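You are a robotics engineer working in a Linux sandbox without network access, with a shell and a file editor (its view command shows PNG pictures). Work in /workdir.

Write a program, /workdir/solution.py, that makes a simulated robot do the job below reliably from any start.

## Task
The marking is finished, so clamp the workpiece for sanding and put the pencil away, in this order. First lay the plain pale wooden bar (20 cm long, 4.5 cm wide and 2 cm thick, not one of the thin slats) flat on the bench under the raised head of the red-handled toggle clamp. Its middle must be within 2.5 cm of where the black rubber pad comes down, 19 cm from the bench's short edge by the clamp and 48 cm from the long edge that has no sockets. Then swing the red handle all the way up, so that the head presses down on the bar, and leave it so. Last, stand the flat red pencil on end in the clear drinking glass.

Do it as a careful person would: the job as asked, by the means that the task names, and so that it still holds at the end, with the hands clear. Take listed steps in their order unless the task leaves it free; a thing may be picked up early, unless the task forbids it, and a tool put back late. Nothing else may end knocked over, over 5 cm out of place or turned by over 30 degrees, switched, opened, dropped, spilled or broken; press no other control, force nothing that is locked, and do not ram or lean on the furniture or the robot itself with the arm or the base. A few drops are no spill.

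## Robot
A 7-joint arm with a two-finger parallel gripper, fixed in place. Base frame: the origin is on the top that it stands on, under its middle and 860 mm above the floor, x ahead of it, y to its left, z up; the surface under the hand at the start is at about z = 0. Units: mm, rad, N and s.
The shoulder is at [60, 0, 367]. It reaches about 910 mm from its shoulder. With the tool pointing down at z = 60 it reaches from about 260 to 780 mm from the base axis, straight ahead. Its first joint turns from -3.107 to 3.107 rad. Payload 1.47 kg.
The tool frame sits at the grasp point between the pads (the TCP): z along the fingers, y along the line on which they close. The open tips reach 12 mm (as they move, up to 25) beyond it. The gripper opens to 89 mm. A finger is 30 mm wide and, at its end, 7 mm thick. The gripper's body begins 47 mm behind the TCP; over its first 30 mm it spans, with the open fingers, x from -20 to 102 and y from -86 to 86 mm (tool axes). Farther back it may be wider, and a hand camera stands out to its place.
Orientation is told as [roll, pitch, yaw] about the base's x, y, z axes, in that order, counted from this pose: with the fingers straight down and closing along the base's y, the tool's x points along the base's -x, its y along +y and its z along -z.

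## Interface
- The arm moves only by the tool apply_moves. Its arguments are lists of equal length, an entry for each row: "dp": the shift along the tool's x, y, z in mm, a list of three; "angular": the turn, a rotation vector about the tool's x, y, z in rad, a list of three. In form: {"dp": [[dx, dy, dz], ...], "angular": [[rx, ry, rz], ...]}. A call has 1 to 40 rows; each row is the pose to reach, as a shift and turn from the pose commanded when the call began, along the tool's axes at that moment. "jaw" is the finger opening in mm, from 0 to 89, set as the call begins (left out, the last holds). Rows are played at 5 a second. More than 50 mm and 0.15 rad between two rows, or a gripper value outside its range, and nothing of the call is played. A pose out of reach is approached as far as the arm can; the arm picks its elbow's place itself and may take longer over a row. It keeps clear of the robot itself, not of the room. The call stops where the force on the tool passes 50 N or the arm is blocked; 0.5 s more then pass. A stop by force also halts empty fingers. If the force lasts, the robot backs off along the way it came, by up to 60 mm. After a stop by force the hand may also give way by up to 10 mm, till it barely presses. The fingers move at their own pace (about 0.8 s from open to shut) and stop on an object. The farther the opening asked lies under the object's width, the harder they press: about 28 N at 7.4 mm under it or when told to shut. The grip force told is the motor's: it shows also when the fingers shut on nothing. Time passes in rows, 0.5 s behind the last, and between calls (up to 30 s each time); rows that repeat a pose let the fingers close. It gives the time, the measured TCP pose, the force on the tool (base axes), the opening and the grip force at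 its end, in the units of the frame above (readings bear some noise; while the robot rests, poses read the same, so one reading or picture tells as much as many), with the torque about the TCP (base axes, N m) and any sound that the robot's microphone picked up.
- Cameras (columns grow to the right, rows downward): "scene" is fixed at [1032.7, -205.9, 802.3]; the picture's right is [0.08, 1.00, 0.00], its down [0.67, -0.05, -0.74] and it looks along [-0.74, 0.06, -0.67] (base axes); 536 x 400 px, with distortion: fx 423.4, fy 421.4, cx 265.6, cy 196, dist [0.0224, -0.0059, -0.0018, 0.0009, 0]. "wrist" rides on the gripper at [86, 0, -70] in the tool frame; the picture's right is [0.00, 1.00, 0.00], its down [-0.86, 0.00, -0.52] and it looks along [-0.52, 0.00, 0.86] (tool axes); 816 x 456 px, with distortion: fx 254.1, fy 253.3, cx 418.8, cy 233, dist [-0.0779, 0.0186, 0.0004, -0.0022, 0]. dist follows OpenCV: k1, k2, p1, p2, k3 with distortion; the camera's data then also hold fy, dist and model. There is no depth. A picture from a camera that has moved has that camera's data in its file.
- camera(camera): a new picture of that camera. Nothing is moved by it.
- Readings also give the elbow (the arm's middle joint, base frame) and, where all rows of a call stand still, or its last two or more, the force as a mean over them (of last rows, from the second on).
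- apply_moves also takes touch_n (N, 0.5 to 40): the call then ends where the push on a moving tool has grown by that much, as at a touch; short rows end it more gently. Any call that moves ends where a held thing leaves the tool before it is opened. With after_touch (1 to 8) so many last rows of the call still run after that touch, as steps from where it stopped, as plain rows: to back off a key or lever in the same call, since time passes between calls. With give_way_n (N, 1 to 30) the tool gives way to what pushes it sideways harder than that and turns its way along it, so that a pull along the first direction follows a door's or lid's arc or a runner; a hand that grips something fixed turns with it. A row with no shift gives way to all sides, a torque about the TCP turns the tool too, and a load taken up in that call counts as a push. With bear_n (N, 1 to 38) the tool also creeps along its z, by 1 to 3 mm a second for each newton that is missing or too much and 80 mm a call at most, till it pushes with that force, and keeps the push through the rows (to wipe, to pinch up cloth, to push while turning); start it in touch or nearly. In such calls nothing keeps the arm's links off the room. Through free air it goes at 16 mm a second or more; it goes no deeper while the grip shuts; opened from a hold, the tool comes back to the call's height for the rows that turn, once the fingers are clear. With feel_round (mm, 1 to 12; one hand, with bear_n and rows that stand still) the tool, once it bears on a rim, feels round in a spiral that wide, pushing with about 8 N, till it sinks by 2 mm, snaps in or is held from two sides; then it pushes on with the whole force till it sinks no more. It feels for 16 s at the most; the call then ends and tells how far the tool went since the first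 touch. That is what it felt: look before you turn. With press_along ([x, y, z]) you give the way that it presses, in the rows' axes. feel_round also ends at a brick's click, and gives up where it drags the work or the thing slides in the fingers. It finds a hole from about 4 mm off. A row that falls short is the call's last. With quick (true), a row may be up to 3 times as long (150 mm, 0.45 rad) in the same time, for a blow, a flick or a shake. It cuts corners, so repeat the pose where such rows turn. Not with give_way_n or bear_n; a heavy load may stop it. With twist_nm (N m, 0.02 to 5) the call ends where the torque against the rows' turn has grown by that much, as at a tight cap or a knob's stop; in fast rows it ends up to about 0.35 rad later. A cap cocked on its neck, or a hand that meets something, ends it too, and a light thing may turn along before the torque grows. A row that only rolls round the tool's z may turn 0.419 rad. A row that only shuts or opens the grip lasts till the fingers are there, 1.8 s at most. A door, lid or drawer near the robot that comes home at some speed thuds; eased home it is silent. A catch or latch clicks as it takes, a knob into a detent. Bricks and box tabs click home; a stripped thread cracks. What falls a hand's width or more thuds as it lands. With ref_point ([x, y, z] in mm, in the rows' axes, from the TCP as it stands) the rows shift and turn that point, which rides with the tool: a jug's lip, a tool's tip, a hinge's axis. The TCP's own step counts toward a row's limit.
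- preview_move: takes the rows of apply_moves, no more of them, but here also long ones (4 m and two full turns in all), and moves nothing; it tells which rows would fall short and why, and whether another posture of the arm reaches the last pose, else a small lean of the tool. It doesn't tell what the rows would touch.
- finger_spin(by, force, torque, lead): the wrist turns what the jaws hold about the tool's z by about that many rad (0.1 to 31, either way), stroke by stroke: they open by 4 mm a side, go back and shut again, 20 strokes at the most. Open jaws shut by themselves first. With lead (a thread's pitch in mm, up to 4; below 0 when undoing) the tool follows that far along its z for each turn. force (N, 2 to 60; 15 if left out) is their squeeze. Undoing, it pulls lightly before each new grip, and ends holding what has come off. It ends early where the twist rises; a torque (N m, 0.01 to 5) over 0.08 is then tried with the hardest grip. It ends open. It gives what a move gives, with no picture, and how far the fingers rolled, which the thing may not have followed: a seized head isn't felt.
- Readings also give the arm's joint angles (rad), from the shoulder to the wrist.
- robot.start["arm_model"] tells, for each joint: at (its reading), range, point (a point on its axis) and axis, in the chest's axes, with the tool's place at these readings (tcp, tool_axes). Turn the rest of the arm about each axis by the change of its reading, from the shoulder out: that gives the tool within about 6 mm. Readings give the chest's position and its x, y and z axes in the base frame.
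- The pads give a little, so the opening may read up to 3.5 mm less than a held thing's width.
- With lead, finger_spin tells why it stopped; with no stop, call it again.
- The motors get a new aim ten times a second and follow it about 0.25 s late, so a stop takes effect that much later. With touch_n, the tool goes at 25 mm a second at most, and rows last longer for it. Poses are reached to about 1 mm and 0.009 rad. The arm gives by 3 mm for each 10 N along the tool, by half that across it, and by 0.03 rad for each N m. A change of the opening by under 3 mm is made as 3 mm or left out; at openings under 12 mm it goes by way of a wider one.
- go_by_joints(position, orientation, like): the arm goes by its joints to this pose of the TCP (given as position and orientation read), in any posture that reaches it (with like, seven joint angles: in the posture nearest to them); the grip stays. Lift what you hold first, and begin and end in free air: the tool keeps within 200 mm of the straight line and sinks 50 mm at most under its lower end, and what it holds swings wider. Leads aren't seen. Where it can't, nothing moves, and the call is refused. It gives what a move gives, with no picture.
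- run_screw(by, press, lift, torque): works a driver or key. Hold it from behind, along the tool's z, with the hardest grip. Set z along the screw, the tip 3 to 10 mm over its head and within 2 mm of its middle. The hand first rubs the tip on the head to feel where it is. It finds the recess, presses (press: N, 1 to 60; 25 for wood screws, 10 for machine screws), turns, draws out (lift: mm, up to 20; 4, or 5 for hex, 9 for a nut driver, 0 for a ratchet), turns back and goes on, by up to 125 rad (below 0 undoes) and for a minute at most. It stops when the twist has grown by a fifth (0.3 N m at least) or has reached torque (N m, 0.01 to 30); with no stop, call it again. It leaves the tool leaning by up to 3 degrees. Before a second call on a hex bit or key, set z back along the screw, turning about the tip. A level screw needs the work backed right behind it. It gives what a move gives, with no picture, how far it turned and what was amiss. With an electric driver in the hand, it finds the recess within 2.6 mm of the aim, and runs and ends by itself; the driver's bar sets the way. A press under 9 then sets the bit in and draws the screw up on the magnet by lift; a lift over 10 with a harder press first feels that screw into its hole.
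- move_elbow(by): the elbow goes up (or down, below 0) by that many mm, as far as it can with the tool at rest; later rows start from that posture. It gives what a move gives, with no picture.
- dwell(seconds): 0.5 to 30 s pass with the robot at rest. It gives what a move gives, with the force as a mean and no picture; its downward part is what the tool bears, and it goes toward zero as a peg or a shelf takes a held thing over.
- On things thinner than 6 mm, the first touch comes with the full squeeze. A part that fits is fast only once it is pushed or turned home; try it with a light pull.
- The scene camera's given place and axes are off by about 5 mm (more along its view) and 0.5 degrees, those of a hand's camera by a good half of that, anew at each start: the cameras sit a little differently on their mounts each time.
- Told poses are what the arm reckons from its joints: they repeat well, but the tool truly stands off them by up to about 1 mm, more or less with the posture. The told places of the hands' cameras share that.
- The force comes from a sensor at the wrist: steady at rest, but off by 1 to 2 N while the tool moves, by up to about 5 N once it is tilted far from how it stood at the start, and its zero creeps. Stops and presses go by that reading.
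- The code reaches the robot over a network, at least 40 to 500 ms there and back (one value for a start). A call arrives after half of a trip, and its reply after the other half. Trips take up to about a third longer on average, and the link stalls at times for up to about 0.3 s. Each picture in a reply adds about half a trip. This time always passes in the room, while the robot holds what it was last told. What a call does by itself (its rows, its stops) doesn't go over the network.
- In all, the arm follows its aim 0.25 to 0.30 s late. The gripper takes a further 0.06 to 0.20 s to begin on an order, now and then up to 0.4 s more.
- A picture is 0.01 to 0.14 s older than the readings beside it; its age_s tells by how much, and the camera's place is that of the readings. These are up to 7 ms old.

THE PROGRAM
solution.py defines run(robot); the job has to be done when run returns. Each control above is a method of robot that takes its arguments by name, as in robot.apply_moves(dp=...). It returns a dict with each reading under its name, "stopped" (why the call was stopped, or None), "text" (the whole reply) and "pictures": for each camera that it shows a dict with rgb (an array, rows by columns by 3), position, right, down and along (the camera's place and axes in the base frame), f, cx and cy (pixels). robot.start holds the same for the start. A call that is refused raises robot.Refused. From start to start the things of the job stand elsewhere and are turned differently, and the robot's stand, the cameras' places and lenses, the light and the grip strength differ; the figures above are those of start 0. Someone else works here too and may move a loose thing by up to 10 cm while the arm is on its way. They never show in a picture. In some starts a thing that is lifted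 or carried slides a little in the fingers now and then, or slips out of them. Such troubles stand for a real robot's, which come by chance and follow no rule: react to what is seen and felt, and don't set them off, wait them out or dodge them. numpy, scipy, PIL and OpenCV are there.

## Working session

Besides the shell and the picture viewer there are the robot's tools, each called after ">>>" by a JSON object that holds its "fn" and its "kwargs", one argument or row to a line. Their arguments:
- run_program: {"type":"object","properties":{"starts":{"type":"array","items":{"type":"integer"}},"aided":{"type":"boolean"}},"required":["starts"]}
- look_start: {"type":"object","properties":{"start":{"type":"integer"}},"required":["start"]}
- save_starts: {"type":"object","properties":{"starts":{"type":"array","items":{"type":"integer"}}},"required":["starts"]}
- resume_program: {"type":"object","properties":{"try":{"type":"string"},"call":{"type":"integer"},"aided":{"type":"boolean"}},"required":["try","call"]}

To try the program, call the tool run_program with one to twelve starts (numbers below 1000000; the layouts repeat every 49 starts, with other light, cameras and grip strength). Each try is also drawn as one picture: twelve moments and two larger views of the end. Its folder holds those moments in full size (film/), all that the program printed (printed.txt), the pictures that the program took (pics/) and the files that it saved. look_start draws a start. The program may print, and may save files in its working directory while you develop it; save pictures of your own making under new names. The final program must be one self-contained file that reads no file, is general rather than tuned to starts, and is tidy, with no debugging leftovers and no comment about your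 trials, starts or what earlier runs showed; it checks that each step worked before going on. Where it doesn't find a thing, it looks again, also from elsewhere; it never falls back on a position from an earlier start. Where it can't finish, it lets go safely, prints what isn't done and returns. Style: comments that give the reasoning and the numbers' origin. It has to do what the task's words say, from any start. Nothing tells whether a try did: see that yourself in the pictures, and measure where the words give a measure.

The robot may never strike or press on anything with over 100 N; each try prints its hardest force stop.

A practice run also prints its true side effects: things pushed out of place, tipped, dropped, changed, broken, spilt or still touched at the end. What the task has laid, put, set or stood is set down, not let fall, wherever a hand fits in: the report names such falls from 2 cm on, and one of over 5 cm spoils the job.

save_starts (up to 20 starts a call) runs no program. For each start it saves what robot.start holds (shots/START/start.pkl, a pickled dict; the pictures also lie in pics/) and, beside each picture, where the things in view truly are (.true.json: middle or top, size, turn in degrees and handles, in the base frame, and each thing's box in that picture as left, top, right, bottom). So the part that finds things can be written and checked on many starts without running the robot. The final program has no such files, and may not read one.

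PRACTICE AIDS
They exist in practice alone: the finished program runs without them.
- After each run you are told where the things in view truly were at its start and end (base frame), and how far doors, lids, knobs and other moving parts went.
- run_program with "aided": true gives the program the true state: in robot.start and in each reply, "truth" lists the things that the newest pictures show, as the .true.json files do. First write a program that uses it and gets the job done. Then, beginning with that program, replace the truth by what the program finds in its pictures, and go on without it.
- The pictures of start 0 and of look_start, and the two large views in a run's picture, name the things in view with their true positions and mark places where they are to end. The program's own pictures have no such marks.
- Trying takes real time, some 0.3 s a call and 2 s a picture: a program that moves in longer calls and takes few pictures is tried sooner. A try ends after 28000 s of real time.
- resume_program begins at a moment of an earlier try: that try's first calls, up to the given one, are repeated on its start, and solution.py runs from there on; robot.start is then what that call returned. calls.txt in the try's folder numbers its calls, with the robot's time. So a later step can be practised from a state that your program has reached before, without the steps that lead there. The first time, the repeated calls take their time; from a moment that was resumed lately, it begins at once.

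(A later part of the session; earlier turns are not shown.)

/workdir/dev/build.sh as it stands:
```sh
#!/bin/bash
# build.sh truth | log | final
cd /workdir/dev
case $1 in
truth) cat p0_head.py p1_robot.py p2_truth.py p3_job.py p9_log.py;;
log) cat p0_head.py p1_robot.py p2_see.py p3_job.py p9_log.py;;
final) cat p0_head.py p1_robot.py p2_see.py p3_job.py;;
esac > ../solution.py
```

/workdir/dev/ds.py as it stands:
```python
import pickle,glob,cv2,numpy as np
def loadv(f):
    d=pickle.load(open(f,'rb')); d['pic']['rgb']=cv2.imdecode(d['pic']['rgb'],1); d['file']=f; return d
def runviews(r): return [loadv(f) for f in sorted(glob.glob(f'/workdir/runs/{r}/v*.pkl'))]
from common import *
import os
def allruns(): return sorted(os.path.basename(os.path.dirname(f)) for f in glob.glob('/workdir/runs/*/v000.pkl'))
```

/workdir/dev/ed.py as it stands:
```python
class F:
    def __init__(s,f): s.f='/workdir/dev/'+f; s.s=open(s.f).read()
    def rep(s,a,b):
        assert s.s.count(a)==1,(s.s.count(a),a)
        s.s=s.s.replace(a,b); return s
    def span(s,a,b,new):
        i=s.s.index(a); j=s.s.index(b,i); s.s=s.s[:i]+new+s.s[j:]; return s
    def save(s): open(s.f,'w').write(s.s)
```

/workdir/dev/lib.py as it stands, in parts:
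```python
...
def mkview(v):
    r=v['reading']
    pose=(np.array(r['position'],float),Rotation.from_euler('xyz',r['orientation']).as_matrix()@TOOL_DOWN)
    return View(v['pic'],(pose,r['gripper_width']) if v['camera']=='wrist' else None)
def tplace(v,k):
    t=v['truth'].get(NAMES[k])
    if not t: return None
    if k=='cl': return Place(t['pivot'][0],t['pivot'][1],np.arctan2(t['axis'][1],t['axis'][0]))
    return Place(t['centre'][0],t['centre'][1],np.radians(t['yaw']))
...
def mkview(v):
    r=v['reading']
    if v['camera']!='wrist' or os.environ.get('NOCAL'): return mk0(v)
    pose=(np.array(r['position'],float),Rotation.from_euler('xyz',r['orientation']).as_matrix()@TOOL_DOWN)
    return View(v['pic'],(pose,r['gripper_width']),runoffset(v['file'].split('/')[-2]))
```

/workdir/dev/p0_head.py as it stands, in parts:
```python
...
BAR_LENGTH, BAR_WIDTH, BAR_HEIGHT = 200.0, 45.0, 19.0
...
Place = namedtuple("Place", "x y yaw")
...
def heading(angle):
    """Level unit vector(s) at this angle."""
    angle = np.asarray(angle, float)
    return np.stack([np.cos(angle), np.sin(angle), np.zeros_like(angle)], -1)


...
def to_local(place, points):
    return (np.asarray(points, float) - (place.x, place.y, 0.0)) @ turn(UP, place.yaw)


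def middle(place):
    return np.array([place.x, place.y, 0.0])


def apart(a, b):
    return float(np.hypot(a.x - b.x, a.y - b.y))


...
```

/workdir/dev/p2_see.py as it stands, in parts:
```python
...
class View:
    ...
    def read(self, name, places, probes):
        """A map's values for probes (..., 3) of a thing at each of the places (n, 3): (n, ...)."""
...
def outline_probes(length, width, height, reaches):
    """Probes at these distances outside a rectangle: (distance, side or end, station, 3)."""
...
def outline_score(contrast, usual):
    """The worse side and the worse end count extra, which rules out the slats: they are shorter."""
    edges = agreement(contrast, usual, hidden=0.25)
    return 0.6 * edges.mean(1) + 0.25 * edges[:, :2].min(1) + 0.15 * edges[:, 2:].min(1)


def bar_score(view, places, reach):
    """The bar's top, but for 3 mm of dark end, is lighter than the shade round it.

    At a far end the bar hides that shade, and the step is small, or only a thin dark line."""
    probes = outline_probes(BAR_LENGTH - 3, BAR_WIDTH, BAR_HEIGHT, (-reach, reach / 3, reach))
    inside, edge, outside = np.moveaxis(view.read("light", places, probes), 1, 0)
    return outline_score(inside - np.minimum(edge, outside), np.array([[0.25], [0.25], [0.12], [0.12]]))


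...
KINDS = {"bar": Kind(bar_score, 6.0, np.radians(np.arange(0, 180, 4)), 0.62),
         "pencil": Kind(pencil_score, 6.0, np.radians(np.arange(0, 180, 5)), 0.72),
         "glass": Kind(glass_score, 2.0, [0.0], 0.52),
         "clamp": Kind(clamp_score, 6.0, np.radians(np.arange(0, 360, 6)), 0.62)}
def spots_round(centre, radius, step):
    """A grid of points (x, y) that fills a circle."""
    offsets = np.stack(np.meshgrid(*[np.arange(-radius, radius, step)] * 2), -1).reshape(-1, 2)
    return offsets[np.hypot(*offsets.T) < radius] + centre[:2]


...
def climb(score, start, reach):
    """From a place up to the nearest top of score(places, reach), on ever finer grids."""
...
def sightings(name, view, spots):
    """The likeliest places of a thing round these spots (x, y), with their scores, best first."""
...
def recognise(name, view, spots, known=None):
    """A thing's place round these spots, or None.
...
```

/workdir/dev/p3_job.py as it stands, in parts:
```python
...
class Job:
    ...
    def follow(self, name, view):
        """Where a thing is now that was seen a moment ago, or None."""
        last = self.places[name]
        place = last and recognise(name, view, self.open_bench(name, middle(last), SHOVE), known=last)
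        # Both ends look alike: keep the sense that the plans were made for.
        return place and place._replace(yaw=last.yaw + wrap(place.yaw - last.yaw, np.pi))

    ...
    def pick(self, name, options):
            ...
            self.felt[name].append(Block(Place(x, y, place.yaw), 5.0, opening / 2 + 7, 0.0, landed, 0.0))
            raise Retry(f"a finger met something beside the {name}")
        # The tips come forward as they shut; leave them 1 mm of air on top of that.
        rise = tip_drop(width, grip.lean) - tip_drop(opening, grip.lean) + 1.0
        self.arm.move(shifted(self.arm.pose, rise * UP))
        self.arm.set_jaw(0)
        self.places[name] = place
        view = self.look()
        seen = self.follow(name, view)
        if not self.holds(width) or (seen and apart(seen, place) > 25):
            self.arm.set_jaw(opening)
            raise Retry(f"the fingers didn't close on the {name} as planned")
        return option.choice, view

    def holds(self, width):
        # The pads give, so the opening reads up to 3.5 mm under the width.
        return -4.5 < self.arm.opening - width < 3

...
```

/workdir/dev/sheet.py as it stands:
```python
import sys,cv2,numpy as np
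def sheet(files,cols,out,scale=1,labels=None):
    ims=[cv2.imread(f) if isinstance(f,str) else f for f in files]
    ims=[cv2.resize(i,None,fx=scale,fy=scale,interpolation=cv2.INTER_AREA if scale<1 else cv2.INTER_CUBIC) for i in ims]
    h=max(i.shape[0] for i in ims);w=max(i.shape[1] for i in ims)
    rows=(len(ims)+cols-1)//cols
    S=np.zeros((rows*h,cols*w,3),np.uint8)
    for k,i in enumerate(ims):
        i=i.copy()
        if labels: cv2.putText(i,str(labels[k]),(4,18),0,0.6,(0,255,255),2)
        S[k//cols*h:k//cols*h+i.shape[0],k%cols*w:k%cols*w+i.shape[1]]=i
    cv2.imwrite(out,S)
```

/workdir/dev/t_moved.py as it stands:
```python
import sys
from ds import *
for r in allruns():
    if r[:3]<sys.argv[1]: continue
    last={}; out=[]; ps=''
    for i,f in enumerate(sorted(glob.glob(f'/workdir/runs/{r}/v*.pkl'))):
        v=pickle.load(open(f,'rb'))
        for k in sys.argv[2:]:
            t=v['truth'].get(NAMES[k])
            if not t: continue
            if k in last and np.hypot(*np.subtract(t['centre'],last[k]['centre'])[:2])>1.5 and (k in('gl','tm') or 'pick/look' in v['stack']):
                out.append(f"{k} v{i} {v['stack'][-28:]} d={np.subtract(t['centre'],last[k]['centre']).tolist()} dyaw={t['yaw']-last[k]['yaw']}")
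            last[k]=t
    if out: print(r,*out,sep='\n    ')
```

View /workdir/dev/a.png

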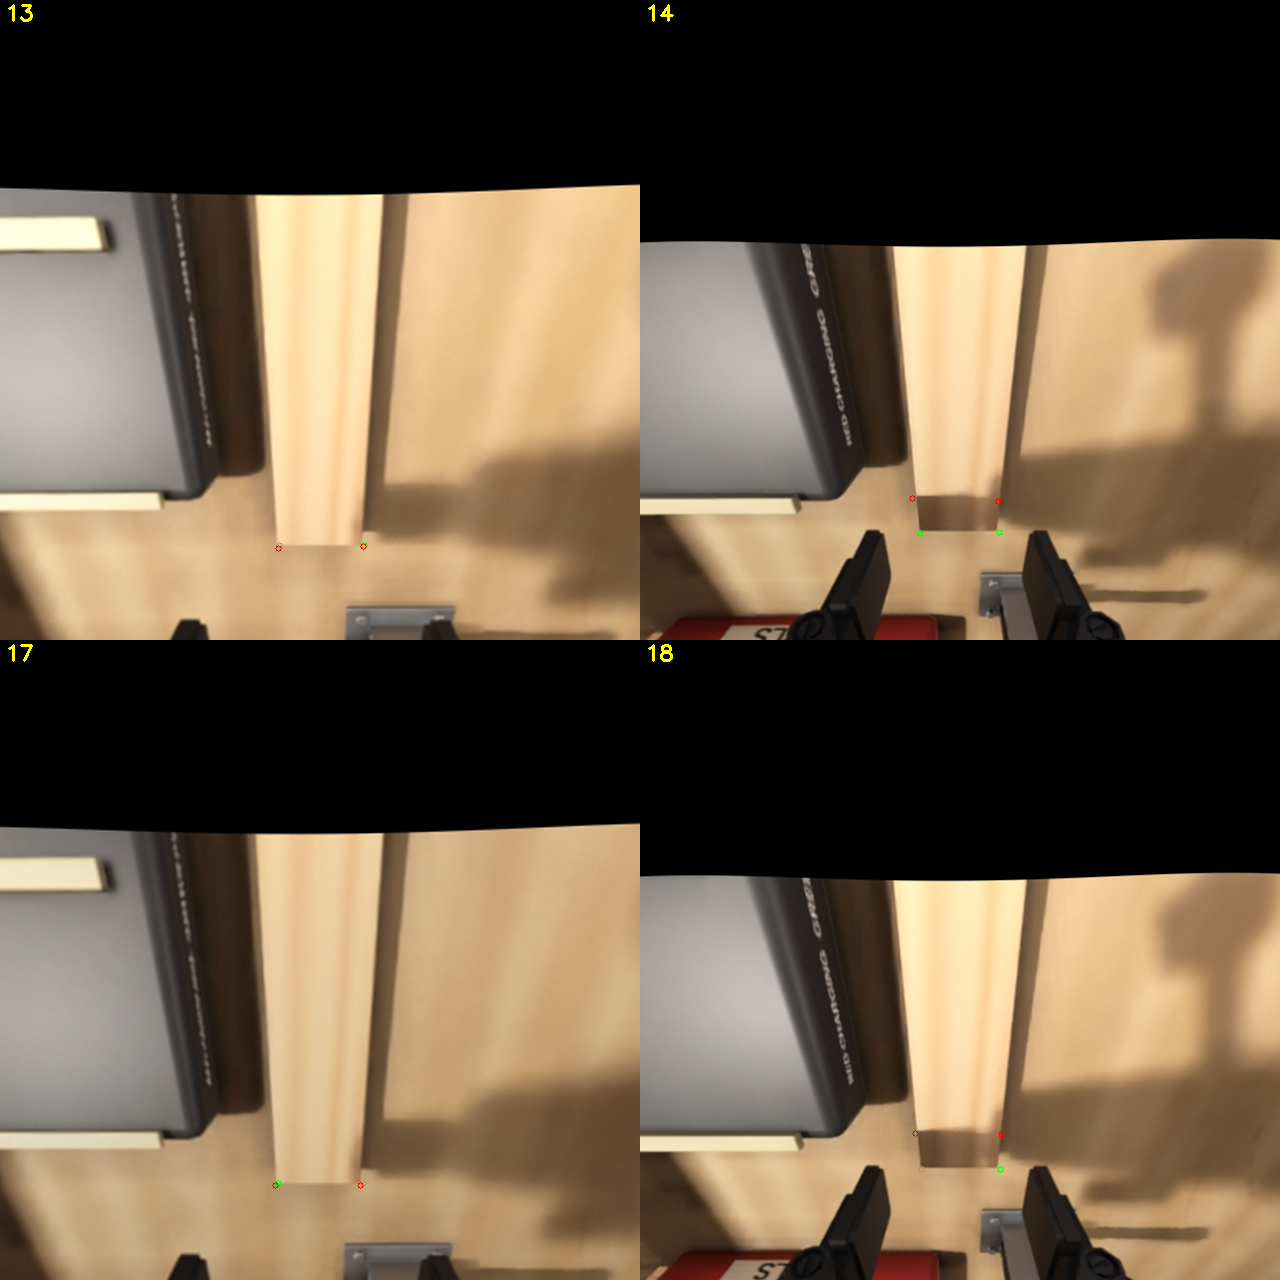

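```bash
cd /workdir/dev; cat lib.py; (OMP_NUM_THREADS=1 FROM=016 timeout 550 python3 t_see.py bar > /tmp/o_bar.txt 2>&1 &) ; OMP_NUM_THREADS=1 python3 t_draw.py 020_start27 pencil 0 2 3 4 16 25; sleep 100; cat /tmp/o_bar.txt
```

```text
exec(''.join(open('/workdir/dev/'+f).read() for f in('p0_head.py','p1_robot.py','p2_see.py')))
from ds import *
from sheet import sheet
def mkview(v):
    r=v['reading']
    pose=(np.array(r['position'],float),Rotation.from_euler('xyz',r['orientation']).as_matrix()@TOOL_DOWN)
    return View(v['pic'],(pose,r['gripper_width']) if v['camera']=='wrist' else None)
def tplace(v,k):
    t=v['truth'].get(NAMES[k])
    if not t: return None
    if k=='cl': return Place(t['pivot'][0],t['pivot'][1],np.arctan2(t['axis'][1],t['axis'][0]))
    return Place(t['centre'][0],t['centre'][1],np.radians(t['yaw']))
_off={}
def runoffset(r):
    if r not in _off:
        V=[v for v in (loadv(f'/workdir/runs/{r}/v{i:03d}.pkl') for i in range(5)) if v['camera']=='wrist' and 'survey' in v['stack']]
        _off[r]=camera_offset([mk0(v) for v in V]) if V else np.zeros(3)
    return _off[r]
mk0=mkview
def mkview(v):
    r=v['reading']
    if v['camera']!='wrist' or os.environ.get('NOCAL'): return mk0(v)
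    pose=(np.array(r['position'],float),Rotation.from_euler('xyz',r['orientation']).as_matrix()@TOOL_DOWN)
    return View(v['pic'],(pose,r['gripper_width']),runoffset(v['file'].split('/')[-2]))
0 find_things/survey/look at truth 0.25 [0. 0.] | []
2 find_things/survey/look at truth 0.25 [0. 0.] | [(0.25, [90.0, 62.0], -82), (0.25, [10.0, 12.0], -7), (0.25, [35.0, 34.0], -7)]
3 find_things/survey/look at truth 0.55 [-1.9  1.3] | [(0.55, [-2.0, 1.0], 0), (0.5, [-2.0, -5.0], 8), (0.39, [-32.0, -47.0], 49)]
4 find_things/survey/look at truth 0.11 [-0.7  5.4] | [(0.24, [-29.0, 5.0], -2), (0.21, [-68.0, 68.0], -73), (0.21, [-76.0, -55.0], 62)]
16 encil/locate/see_close/look_down_on/look at truth 0.25 [0. 0.] | []
25 encil/locate/see_close/look_down_on/look at truth 0.98 [-0.2 -1.8] | [(0.98, [-0.0, -2.0], 0), (0.97, [-0.0, -2.0], 0), (0.96, [-0.0, -2.0], 2)]
bar inspect 48 true [0.93 0.94 0.95] false [0.53 0.59 0.61] rms [1.5 1.4 0.4] max [3.7 3.  0.8] toolbias [-0.2 -0.3]
   worst [('6_start8', 17, 0.95, 0.61), ('0_start30', 17, 0.95, 0.6), ('6_start19', 12, 0.96, 0.6), ('0_start29', 13, 0.95, 0.59), ('6_start19', 13, 0.95, 0.59)]
bar pick0 34 true [0.   0.   0.49] false [0.5  0.54 0.74] rms [4.8 1.1 1.7] max [11.7  3.4  9.3] toolbias [-2.7 -0.6]
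   worst [('6_start7', 21, 0.0, 0.58), ('6_start18', 11, 0.0, 0.53), ('6_start18', 21, 0.0, 0.52), ('0_start25', 11, 0.0, 0.52), ('6_start7', 16, 0.0, 0.51)]
bar pick110 39 true [0.62 0.75 0.87] false [0.48 0.54 0.62] rms [2.8 1.  0.5] max [8.6 2.4 1.1] toolbias [-1.4 -0.3]
   worst [('0_start14', 13, 0.62, 0.53), ('0_start14', 17, 0.62, 0.51), ('6_start18', 14, 0.67, 0.51), ('6_start14', 9, 0.75, 0.56), ('0_start14', 9, 0.75, 0.55)]
bar pick45 39 true [0.   0.47 0.8 ] false [0.5  0.56 0.67] rms [3.9 2.2 0.4] max [10.4 11.7  1.7] toolbias [-2.5 -0.6]
   worst [('6_start7', 10, 0.0, 0.67), ('0_start14', 10, 0.0, 0.56), ('0_start14', 18, 0.0, 0.55), ('0_start14', 14, 0.0, 0.52), ('0_start14', 22, 0.66, 0.58)]
bar top 39 true [0.67 0.94 0.96] false [0.41 0.53 0.71] rms [1.5 1.2 0.3] max [3.7 3.  0.8] toolbias [ 0.4 -0.3]
   worst [('6_start18', 13, 0.67, 0.43), ('0_start14', 16, 0.95, 0.71), ('0_start14', 12, 0.98, 0.67), ('6_start18', 18, 0.78, 0.45), ('0_start14', 20, 0.97, 0.57)]
```

View /workdir/dev/a.png

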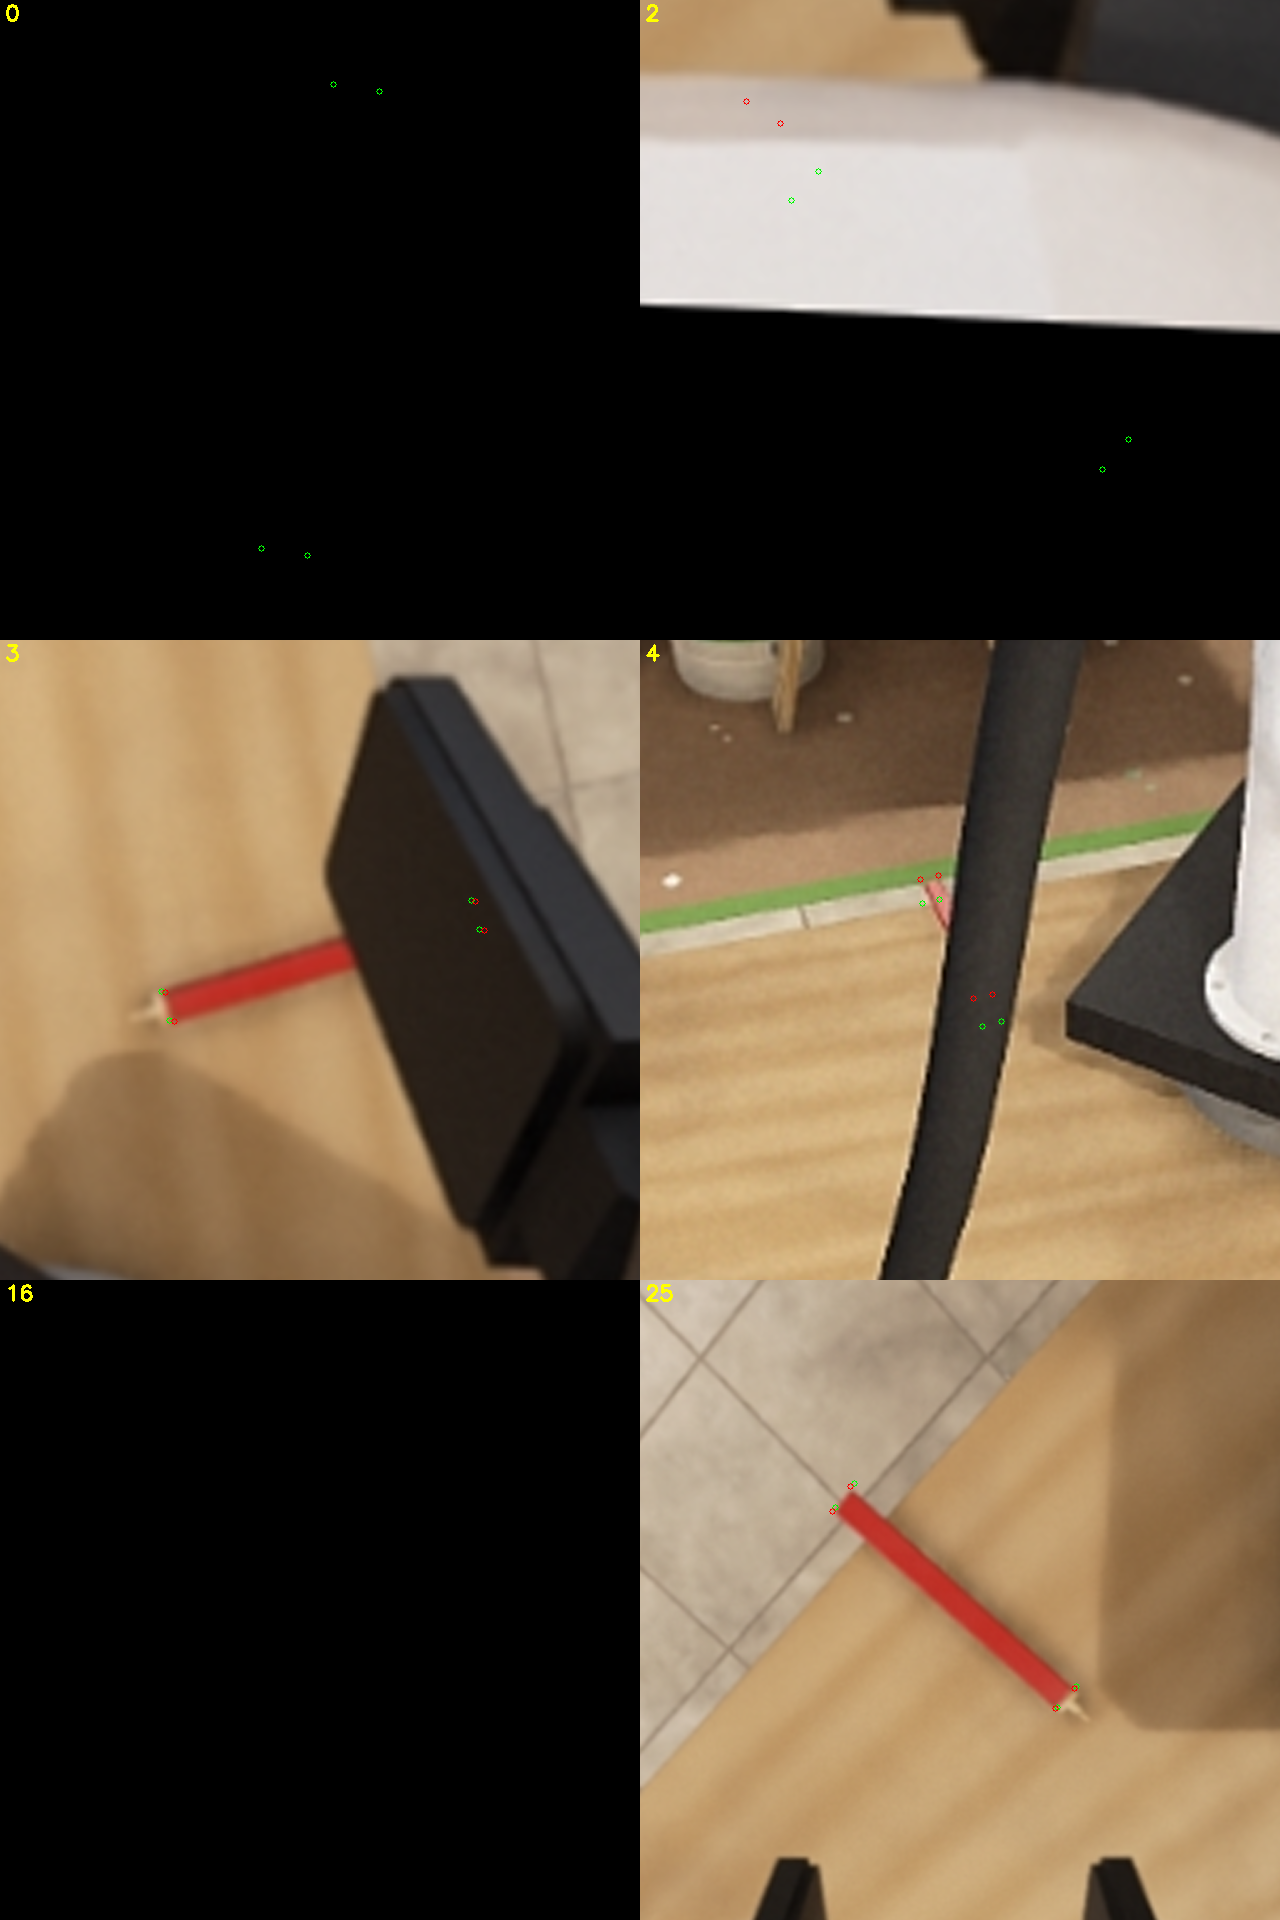

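```bash
cd /workdir/dev; OMP_NUM_THREADS=1 python3 t_draw.py 020_start14 bar 10 16; cp a.png b.png;  OMP_NUM_THREADS=1 python3 t_draw.py 016_start7 bar 10 21; python3 -c "
import cv2,numpy as np
cv2.imwrite('a.png',np.vstack([cv2.imread('b.png'),cv2.imread('a.png')]))"; python3 t_moved.py 016 bar | head -40; grep -E "^[a-z]" ../runs/016_start7/log.txt
```

```text
10 lay_bar/pick/look at truth 0.41 [0.3 1.2] | [(0.56, [-93.0, -19.0], -29), (0.52, [22.0, 3.0], 2), (0.51, [-76.0, 7.0], -4)]
16 y_bar/locate/see_close/look_down_on/look at truth 0.95 [-2.4  0.5] | [(0.95, [-2.0, 0.0], 0), (0.71, [45.0, 153.0], 90), (0.59, [93.0, 74.0], 77)]
10 lay_bar/pick/look at truth 0.68 [ 2.2 -0.8] | [(0.67, [-43.0, -0.0], -1), (0.67, [-43.0, -0.0], -1), (0.5, [74.0, 124.0], -88)]
21 lay_bar/pick/look at truth 0.59 [ 7.6 -0.3] | [(0.58, [0.0, 78.0], 85), (0.53, [18.0, 76.0], 85), (0.5, [106.0, 20.0], -73)]
016_start6
    bar v10 lay_bar/pick/look d=[-56.0, 46.0, 0.0] dyaw=3.0
020_start14
    bar v10 lay_bar/pick/look d=[-13.0, -57.0, 0.0] dyaw=0.0
020_start30
    bar v10 lay_bar/pick/look d=[-57.0, -3.0, 0.0] dyaw=0.0
lay_bar: stopped in row 4: the held thing left the tool; the commanded pose is now the measured one
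lay_bar: stopped in row 4: the held thing left the tool; the commanded pose is now the measured one
stand_pencil: stopped in row 9: the held thing left the tool; the commanded pose is now the measured one
stand_pencil: stopped in row 23: the held thing left the tool; the commanded pose is now the measured one
```

View /workdir/dev/a.png

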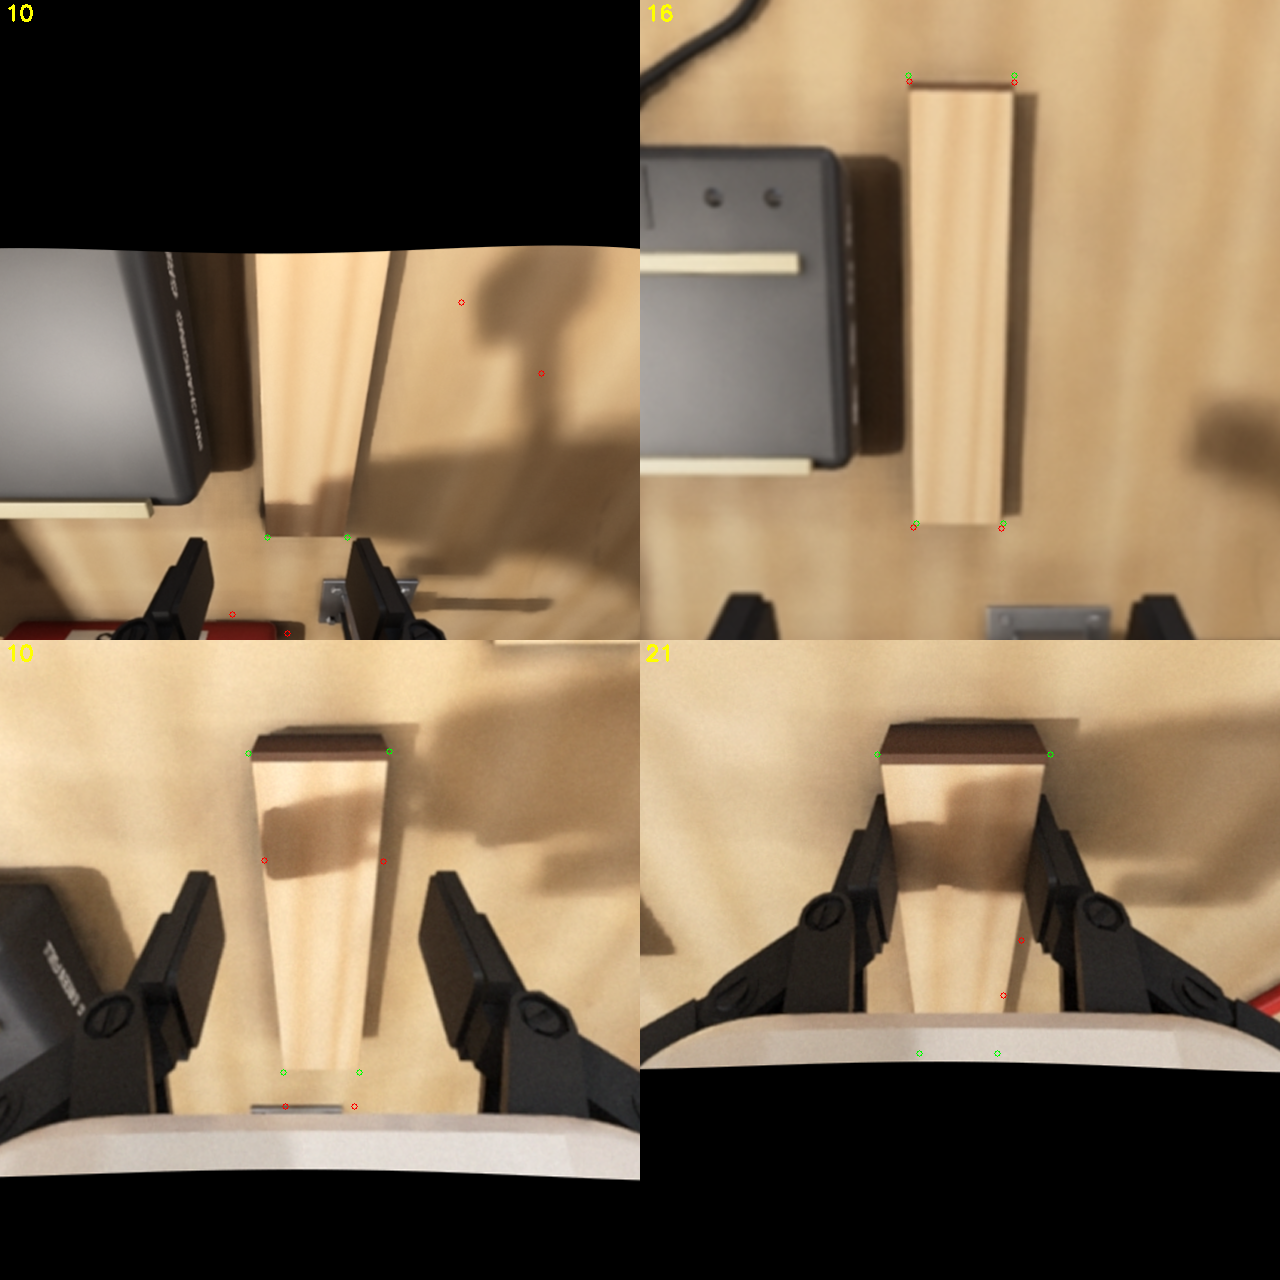

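```bash
cd /workdir/dev; cat > t_known.py <<'EOF'
# known-place score at the true place and at shoved places, old vs either-sign ends
import sys
from lib import *
def bar2(view, places, reach):
    probes = outline_probes(BAR_LENGTH - 3, BAR_WIDTH, BAR_HEIGHT, (-reach, reach / 3, reach))
    inside, edge, outside = np.moveaxis(view.read("light", places, probes), 1, 0)
    step = inside - np.minimum(edge, outside)
    step[:, 2:] = np.maximum(step, (outside - inside) / 2)[:, 2:]
    return outline_score(step, np.array([[0.25], [0.25], [0.12], [0.12]]))
rng=np.random.default_rng(0); R=[]
for r in [r for r in allruns() if r[:3]>='013' and r[:3] not in ('017','018','019')]:
    for f in sorted(glob.glob(f'/workdir/runs/{r}/v*.pkl')):
        v=pickle.load(open(f,'rb'))
        if 'lay_bar/pick' not in v['stack']: continue
        v=loadv(f); z=v['reading']['position'][2]
        if z<52: continue
        p=tplace(v,'bar'); view=mkview(v); row=[]
        shoves=[Place(*(middle(p)+rng.uniform(45,95)*heading(a+p.yaw))[:2],p.yaw) for a in (0,np.pi,*rng.uniform(0,6.28,6))]
        for s in (bar_score,bar2):
            sc=functools.partial(s,view); k=lambda q:climb(sc,climb(sc,q,4.0)[1],2.0)[0]
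            row+=[k(p),max(k(q) for q in shoves)]
        R.append((r,f[-7:-4],z<105,*row))
for low in (False,True):
    A=np.array([x[3:] for x in R if x[2]==low]); print(low,len(A)); print(np.percentile(A,[0,5,20,50,80,95,100],axis=0).round(2))
print([(x[0],x[1],np.round(x[3:],2).tolist()) for x in sorted(R,key=lambda x:x[3])[:8]])
EOF
OMP_NUM_THREADS=1 python3 t_known.py
```

```text
False 67
[[0.62 0.34 0.62 0.35]
 [0.75 0.35 0.76 0.37]
 [0.82 0.38 0.83 0.39]
 [0.87 0.44 0.88 0.44]
 [0.94 0.46 0.94 0.47]
 [0.96 0.51 0.96 0.52]
 [0.98 0.61 0.98 0.62]]
True 67
[[0.41 0.33 0.51 0.33]
 [0.54 0.37 0.59 0.37]
 [0.69 0.4  0.7  0.4 ]
 [0.79 0.44 0.8  0.46]
 [0.89 0.5  0.9  0.52]
 [0.93 0.56 0.93 0.6 ]
 [0.98 0.73 0.98 0.73]]
[('020_start14', '010', [0.41, 0.49, 0.58, 0.51]), ('020_start14', '018', [0.42, 0.41, 0.55, 0.41]), ('020_start14', '014', [0.43, 0.52, 0.55, 0.51]), ('013_start9', '010', [0.51, 0.4, 0.51, 0.5]), ('014_start13', '010', [0.61, 0.34, 0.63, 0.34]), ('016_start18', '015', [0.62, 0.5, 0.89, 0.5]), ('020_start14', '017', [0.62, 0.45, 0.62, 0.45]), ('020_start14', '013', [0.62, 0.46, 0.62, 0.46])]
```

```bash
cd /workdir/dev; cp p2_see.py p2_see.v3; cp p3_job.py p3_job.v4; python3 - <<'EOF'
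from ed import F
F('p2_see.py').rep('''    At a far end the bar hides that shade, and the step is small, or only a thin dark line."""''','''    At a far end the bar hides that shade, and the step is small, or only a thin dark line. An end
    in the hand's shadow is darker than the bench instead, which counts half."""''').rep('''    return outline_score(inside - np.minimum(edge, outside), np.array([[0.25], [0.25], [0.12], [0.12]]))
''','''    step = inside - np.minimum(edge, outside)
    step[:, 2:] = np.maximum(step, (outside - inside) / 2)[:, 2:]
    return outline_score(step, np.array([[0.25], [0.25], [0.12], [0.12]]))
''').save()
EOF
cat t_glob.py; OMP_NUM_THREADS=1 FROM=016 timeout 550 python3 t_see.py bar
```

```text
import sys,time
from lib import *
name=sys.argv[1]; k=dict(bar='bar',pencil='pen',glass='gl',clamp='cl')[name]
for r in [r for r in allruns() if r[:3] not in('011','012')]:
    V=runviews(r)[:5]; cl=tplace(runviews(r)[7],'cl'); p=None
    for v in runviews(r):
        p=p or tplace(v,k)
    out=[];t=time.time()
    for v in V:
        if name=='clamp':
            spots=spots_round(np.array([60.,0]),950,6.)
            view=mkview(v)
            ring=np.array([20,60])[:,None,None]*heading(np.arange(12)*np.pi/6)
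            pl=np.c_[spots,np.zeros(len(spots))]
            g=np.concatenate([view.read('grey',pl[i:i+8000],ring) for i in range(0,len(pl),8000)])
            spots=spots[agreement(g[:,0]-g[:,1],0.2)>0.35]
        else:
            spots=spots_round(to_base(cl,(260,-220,0)),600,KINDS[name].step)
            u,w,_=to_local(cl,np.c_[spots,np.zeros(len(spots))]).T
            spots=spots[(u>-190)&(u<800)&(w>-560)&(w<150)]
            view=mkview(v)
        f=sightings(name,view,spots)
        good=[x for x in f if apart(x[1],p)<30 and (name!='clamp' or abs(wrap(x[1].yaw-p.yaw))<.3)]; bad=[x for x in f if x not in good and apart(x[1],p)>25]
        out.append(f"{v['camera'][0]} {good[0][0] if good else 0:.2f}/{bad[0][0] if bad else 0:.2f}"+(f"({to_local(cl,middle(bad[0][1]))[0]:.0f},{to_local(cl,middle(bad[0][1]))[1]:.0f})" if bad and bad[0][0]>.6 else ''))
    print(r[2:],' '.join(out),f't={time.time()-t:.1f}')
bar inspect 48 true [0.93 0.94 0.95] false [0.55 0.59 0.61] rms [1.5 1.4 0.4] max [3.7 3.  0.8] toolbias [-0.2 -0.3]
   worst [('6_start8', 17, 0.95, 0.61), ('0_start24', 17, 0.94, 0.59), ('0_start30', 17, 0.95, 0.6), ('6_start22', 12, 0.95, 0.6), ('6_start19', 12, 0.96, 0.6)]
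bar pick0 34 true [0.   0.   0.47] false [0.51 0.59 0.7 ] rms [6.5 1.2 1.7] max [13.4  3.4  8.8] toolbias [-4.2 -0.6]
   worst [('6_start8', 11, 0.0, 0.6), ('0_start25', 11, 0.0, 0.59), ('6_start3', 11, 0.0, 0.59), ('6_start7', 21, 0.0, 0.58), ('0_start24', 16, 0.0, 0.58)]
bar pick110 39 true [0.62 0.78 0.89] false [0.51 0.58 0.62] rms [3.  1.  0.5] max [8.5 2.5 1.1] toolbias [-1.5 -0.3]
   worst [('0_start14', 17, 0.62, 0.58), ('0_start14', 13, 0.62, 0.57), ('6_start14', 9, 0.75, 0.6), ('0_start14', 9, 0.75, 0.58), ('0_start24', 14, 0.81, 0.54)]
bar pick45 39 true [0.   0.63 0.84] false [0.51 0.6  0.67] rms [4.3 2.1 0.4] max [10.3 11.5  1.4] toolbias [-2.8 -0.6]
   worst [('6_start7', 10, 0.0, 0.67), ('0_start14', 14, 0.0, 0.6), ('0_start14', 18, 0.0, 0.59), ('0_start14', 10, 0.58, 0.62), ('0_start27', 10, 0.68, 0.6)]
bar top 39 true [0.87 0.94 0.96] false [0.45 0.52 0.71] rms [1.6 1.2 0.3] max [3.7 2.9 0.8] toolbias [ 0.4 -0.3]
   worst [('0_start14', 16, 0.95, 0.71), ('6_start18', 13, 0.87, 0.46), ('0_start14', 20, 0.97, 0.57), ('0_start14', 12, 0.98, 0.55), ('6_start7', 18, 0.94, 0.51)]
```

```bash
cd /workdir/dev; cat > t_follow.py <<'EOF'
# recognise(known=truth) in all pick views: false alarms
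import sys
from lib import *
name=sys.argv[1]; k=dict(bar='bar',pencil='pen')[name]; n=Counter(); marg=[]
for r in [r for r in allruns() if r[:3]>='013' and r[:3] not in ('017','018','019')]:
    for f in sorted(glob.glob(f'/workdir/runs/{r}/v*.pkl')):
        v=pickle.load(open(f,'rb'))
        if dict(bar='lay_bar',pencil='take_pencil')[name]+'/pick' not in v['stack']: continue
        v=loadv(f); z=v['reading']['position'][2]; p=tplace(v,k); view=mkview(v)
        w='grip' if v['reading']['gripper_width']<(50 if name=='bar' else 20) else 'air'
        spots=spots_round(np.array(p),130,KINDS[name].step)
        sc=functools.partial(KINDS[name].score,view); kn=climb(sc,climb(sc,p,4.0)[1],2.0)
        bad=[x for x in sightings(name,view,spots) if apart(x[1],p)>20]; b=bad[0][0] if bad else 0
        s=recognise(name,view,spots,known=p); n[w]+=1
        marg.append((round(max(kn[0]+.15,KINDS[name].least)-b,2) if w=='grip' else round(kn[0]+.15-max(b,KINDS[name].least),2),w,r,f[-7:-4]))
        if (w=='air' and s is None) or (s and apart(s,p)>20): print(w,r,f[-8:],s and to_local(p,middle(s)).round(),round(kn[0],2),round(b,2))
print(n,sorted(marg)[:8])
EOF
OMP_NUM_THREADS=1 python3 t_follow.py bar > /tmp/o1.txt 2>&1 & OMP_NUM_THREADS=1 python3 t_follow.py pencil; wait; cat /tmp/o1.txt
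```

```text
Counter({'air': 104, 'grip': 48}) [(0.22, 'air', '014_start16', '018'), (0.24, 'air', '016_start15', '018'), (0.28, 'air', '016_start14', '023'), (0.41, 'air', '016_start6', '033'), (0.41, 'air', '016_start7', '039'), (0.41, 'air', '016_start7', '040'), (0.41, 'air', '020_start27', '027'), (0.42, 'air', '013_start0', '017')]
grip 014_start13 v015.pkl [ -22. -120.    0.] 0.49 0.64
Counter({'air': 134, 'grip': 57}) [(-0.0, 'grip', '014_start13', '015'), (0.03, 'grip', '014_start13', '020'), (0.04, 'air', '013_start9', '010'), (0.05, 'grip', '020_start24', '016'), (0.07, 'grip', '014_start2', '016'), (0.07, 'grip', '020_start28', '011'), (0.07, 'grip', '020_start29', '011'), (0.08, 'air', '020_start14', '014')]
```

```bash
cd /workdir/dev; python3 - <<'EOF'
from ed import F
F('p3_job.py').rep('''        seen = self.follow(name, view)
        if not self.holds(width) or (seen and apart(seen, place) > 25):
''','''        # A thing that is between the fingers can only have been moved lengthwise.
        along, across, _ = to_local(place, middle(self.follow(name, view) or place))
        if not self.holds(width) or (abs(along) > 25 and abs(across) < 15):
''').save()
EOF
./build.sh final; cd ..; awk 'length>110{c++} END{print c" lines over 110"}' solution.py; awk 'length>118{print FILENAME": "FNR": "length}' solution.py
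python3 - <<'EOF'
import ast,re
src=open('/workdir/solution.py').read(); t=ast.parse(src)
names=set()
for n in ast.walk(t):
    if isinstance(n,(ast.FunctionDef,ast.ClassDef)): names.add(n.name)
    if isinstance(n,ast.Name) and isinstance(n.ctx,ast.Store): names.add(n.id)
    if isinstance(n,ast.Attribute) and isinstance(n.ctx,ast.Store): names.add(n.attr)
    if isinstance(n,(ast.Import,ast.ImportFrom)):
        for a in n.names: names.add(a.asname or a.name)
    if isinstance(n,ast.arg): names.add(n.arg)
print([n for n in names if len(re.findall(r'\b'+n+r'\b',src))<2])
# unused locals
for f in ast.walk(t):
    if isinstance(f,ast.FunctionDef):
        st={n.id for n in ast.walk(f) if isinstance(n,ast.Name) and isinstance(n.ctx,ast.Store)}|{a.arg for a in f.args.args}
        ld={n.id for n in ast.walk(f) if isinstance(n,ast.Name) and isinstance(n.ctx,ast.Load)}
        if st-ld-{'_','self'}: print(f.name,st-ld-{'_','self'})
EOF
```

```text
21 lines over 110
solution.py: 574: 119
solution.py: 1014: 121
solution.py: 1054: 125
solution.py: 1182: 119
solution.py: 1357: 127
solution.py: 1368: 124
solution.py: 1377: 133
['minimize']
```

```bash
cd /workdir/dev; for f in p0_head.py p1_robot.py p2_see.py p3_job.py; do awk -v f=$f 'length>108{print f":"FNR": "$0}' $f; done; cat ed.py
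```

```text
p2_see.py:32:             self.maps = {name: np.where(covered, np.float32("nan"), values) for name, values in self.maps.items()}
p2_see.py:62:         values = cv2.remap(self.maps[name], column / depth, row / depth, cv2.INTER_LINEAR, borderValue=np.nan)
p2_see.py:88:         probes = points + np.array([-1, 1])[:, None, None] * max(step, 0.6) * outward - offsets[:, None, None]
p2_see.py:89:         lights = np.array([view.at("light with hand", view.hand[0][0] + probes @ view.hand[0][1].T) for view in views])
p2_see.py:90:         best = offsets[np.nan_to_num(lights[:, :, 1] - lights[:, :, 0]).clip(-0.3, 1.5).mean((0, 2)).argmax()]
p2_see.py:106:             probes[i, edge + 2, :, 0], probes[i, edge + 2, :, 1] = side * (length / 2 + out), stations * 0.7 * width
p2_see.py:145:     inside, outside = np.moveaxis(view.read("grey", places, outline_probes(50, 70, 3, (-reach, reach))), 1, 0)
p2_see.py:289:         last.free + np.arange(-33, 34, 1.5), last.tilt + np.radians(np.arange(-30, 31, 1.5)), range(-5, 6)))).T
p2_see.py:307:     probes = np.tile(feet, (len(mouths), 1))[:, None] + np.linspace(0.15, 0.9, 8)[:, None] * PENCIL_RED * ways
p3_job.py:125:             things["pencil"] = [Block(pencil, PENCIL_RED / 2 + 5, PENCIL_WIDTH / 2, 0.0, PENCIL_HEIGHT, 0.0)]
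p3_job.py:211:         for yaw, lean, out, higher in itertools.product(np.arange(12) * np.pi / 6, (15, 30), (0, 70, -70), (0, 60)):
p3_job.py:216:             cost = lean / 20 + abs(out) / 50 + higher / 60 + path_crowding(path, self.arm.opening, blocks, self.arm.load)
p3_job.py:253:         second = self.look_down_on(middle(self.places["glass"]) + 50 * first.hand[0][1][:, 1], 330, unlike=first)
p3_job.py:256:             self.places["glass"] = halfway(place, self.places["glass"]) if apart(place, self.places["glass"]) < 15 else place
p3_job.py:290:         for guess in leads("clamp", views, spots_round(self.arm.model.shoulder, 950.0, KINDS["clamp"].step)):
p3_job.py:313:             ways.append((float(np.minimum(gaps, 25).sum()) + 10 * direction[2] / np.linalg.norm(direction), path))
p3_job.py:328:             self.arm.must_move(grip_pose(squared(self.places[name], grip), grip, opening, height), step=15.0)
p3_job.py:384:         for flip, (offset, lean, twist), spot, half_turns in itertools.product((0.0, np.pi), grips, spots, (0, 1, -1)):
p3_job.py:410:                     path = carry_path(bar, grip, route, height) + carry_path(route[-1], grip, [goal], min(height, 30))
p3_job.py:412:                     risk = path_crowding(path[1:], BAR_WIDTH, blocks, load) + self.fall_risk(load_middles(path, load))
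p3_job.py:413:                     ways.append(Option(cost + dislike + length / 500 + risk, down + path + [laid], (grip, path)))
p3_job.py:483:             way_in, way_out = [backed(path[0], d) for d in (80, 40)], [backed(path[-1], d) for d in (40, 80)]
p3_job.py:487:                     + path_crowding(path[-1:] + way_out, HANDLE_OPENING, head_blocks(self.clamp, HANDLE_UP)))
p3_job.py:555:             path = [shifted(self.standing_pose(in_hand, stance, height), 80 * heading(yaw)) for height in (145, 115)]
p3_job.py:559:             cost = (dislike + path_crowding(path, PENCIL_OPENING, blocks) + path_crowding(path[:2], PENCIL_WIDTH, blocks, load)
p3_job.py:570:         spots = [here, *(here + 90 * heading(np.arange(4) * np.pi / 2)), *(glass + 170 * heading(np.arange(8) * np.pi / 4))]
p3_job.py:576:                 carry = pencil_path(self.in_hand, [(*here[:2], 25, yaw, 0), (*spot[:2], 25, yaw + flat * change, 0),
p3_job.py:579:                 cost = way_in.cost + path_crowding(carry[1:], PENCIL_WIDTH, blocks, load) + self.fall_risk(load_middles(carry, load))
p3_job.py:580:                 options.append(Option(cost, carry + way_in.path[1:], (way_in.choice, carry + way_in.path[1:2])))
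p3_job.py:590:             for flip, offset, twist in itertools.product((0.0, np.pi), (-48.0, -38.0), (0, -25, 25, -50, 50)):
p3_job.py:594:                 swept = [to_base(squared(pencil, grip._replace(twist=part * grip.twist)), [(-70, 0, 4), (70, 0, 4)])
p3_job.py:672:             self.arm.move(self.standing_pose(self.in_hand, stance, GLASS_FLOOR + 25, RIM_GAP), step=2.0, touch_n=2.5)
class F:
    def __init__(s,f): s.f='/workdir/dev/'+f; s.s=open(s.f).read()
    def rep(s,a,b):
        assert s.s.count(a)==1,(s.s.count(a),a)
        s.s=s.s.replace(a,b); return s
    def span(s,a,b,new):
        i=s.s.index(a); j=s.s.index(b,i); s.s=s.s[:i]+new+s.s[j:]; return s
    def save(s): open(s.f,'w').write(s.s)
```

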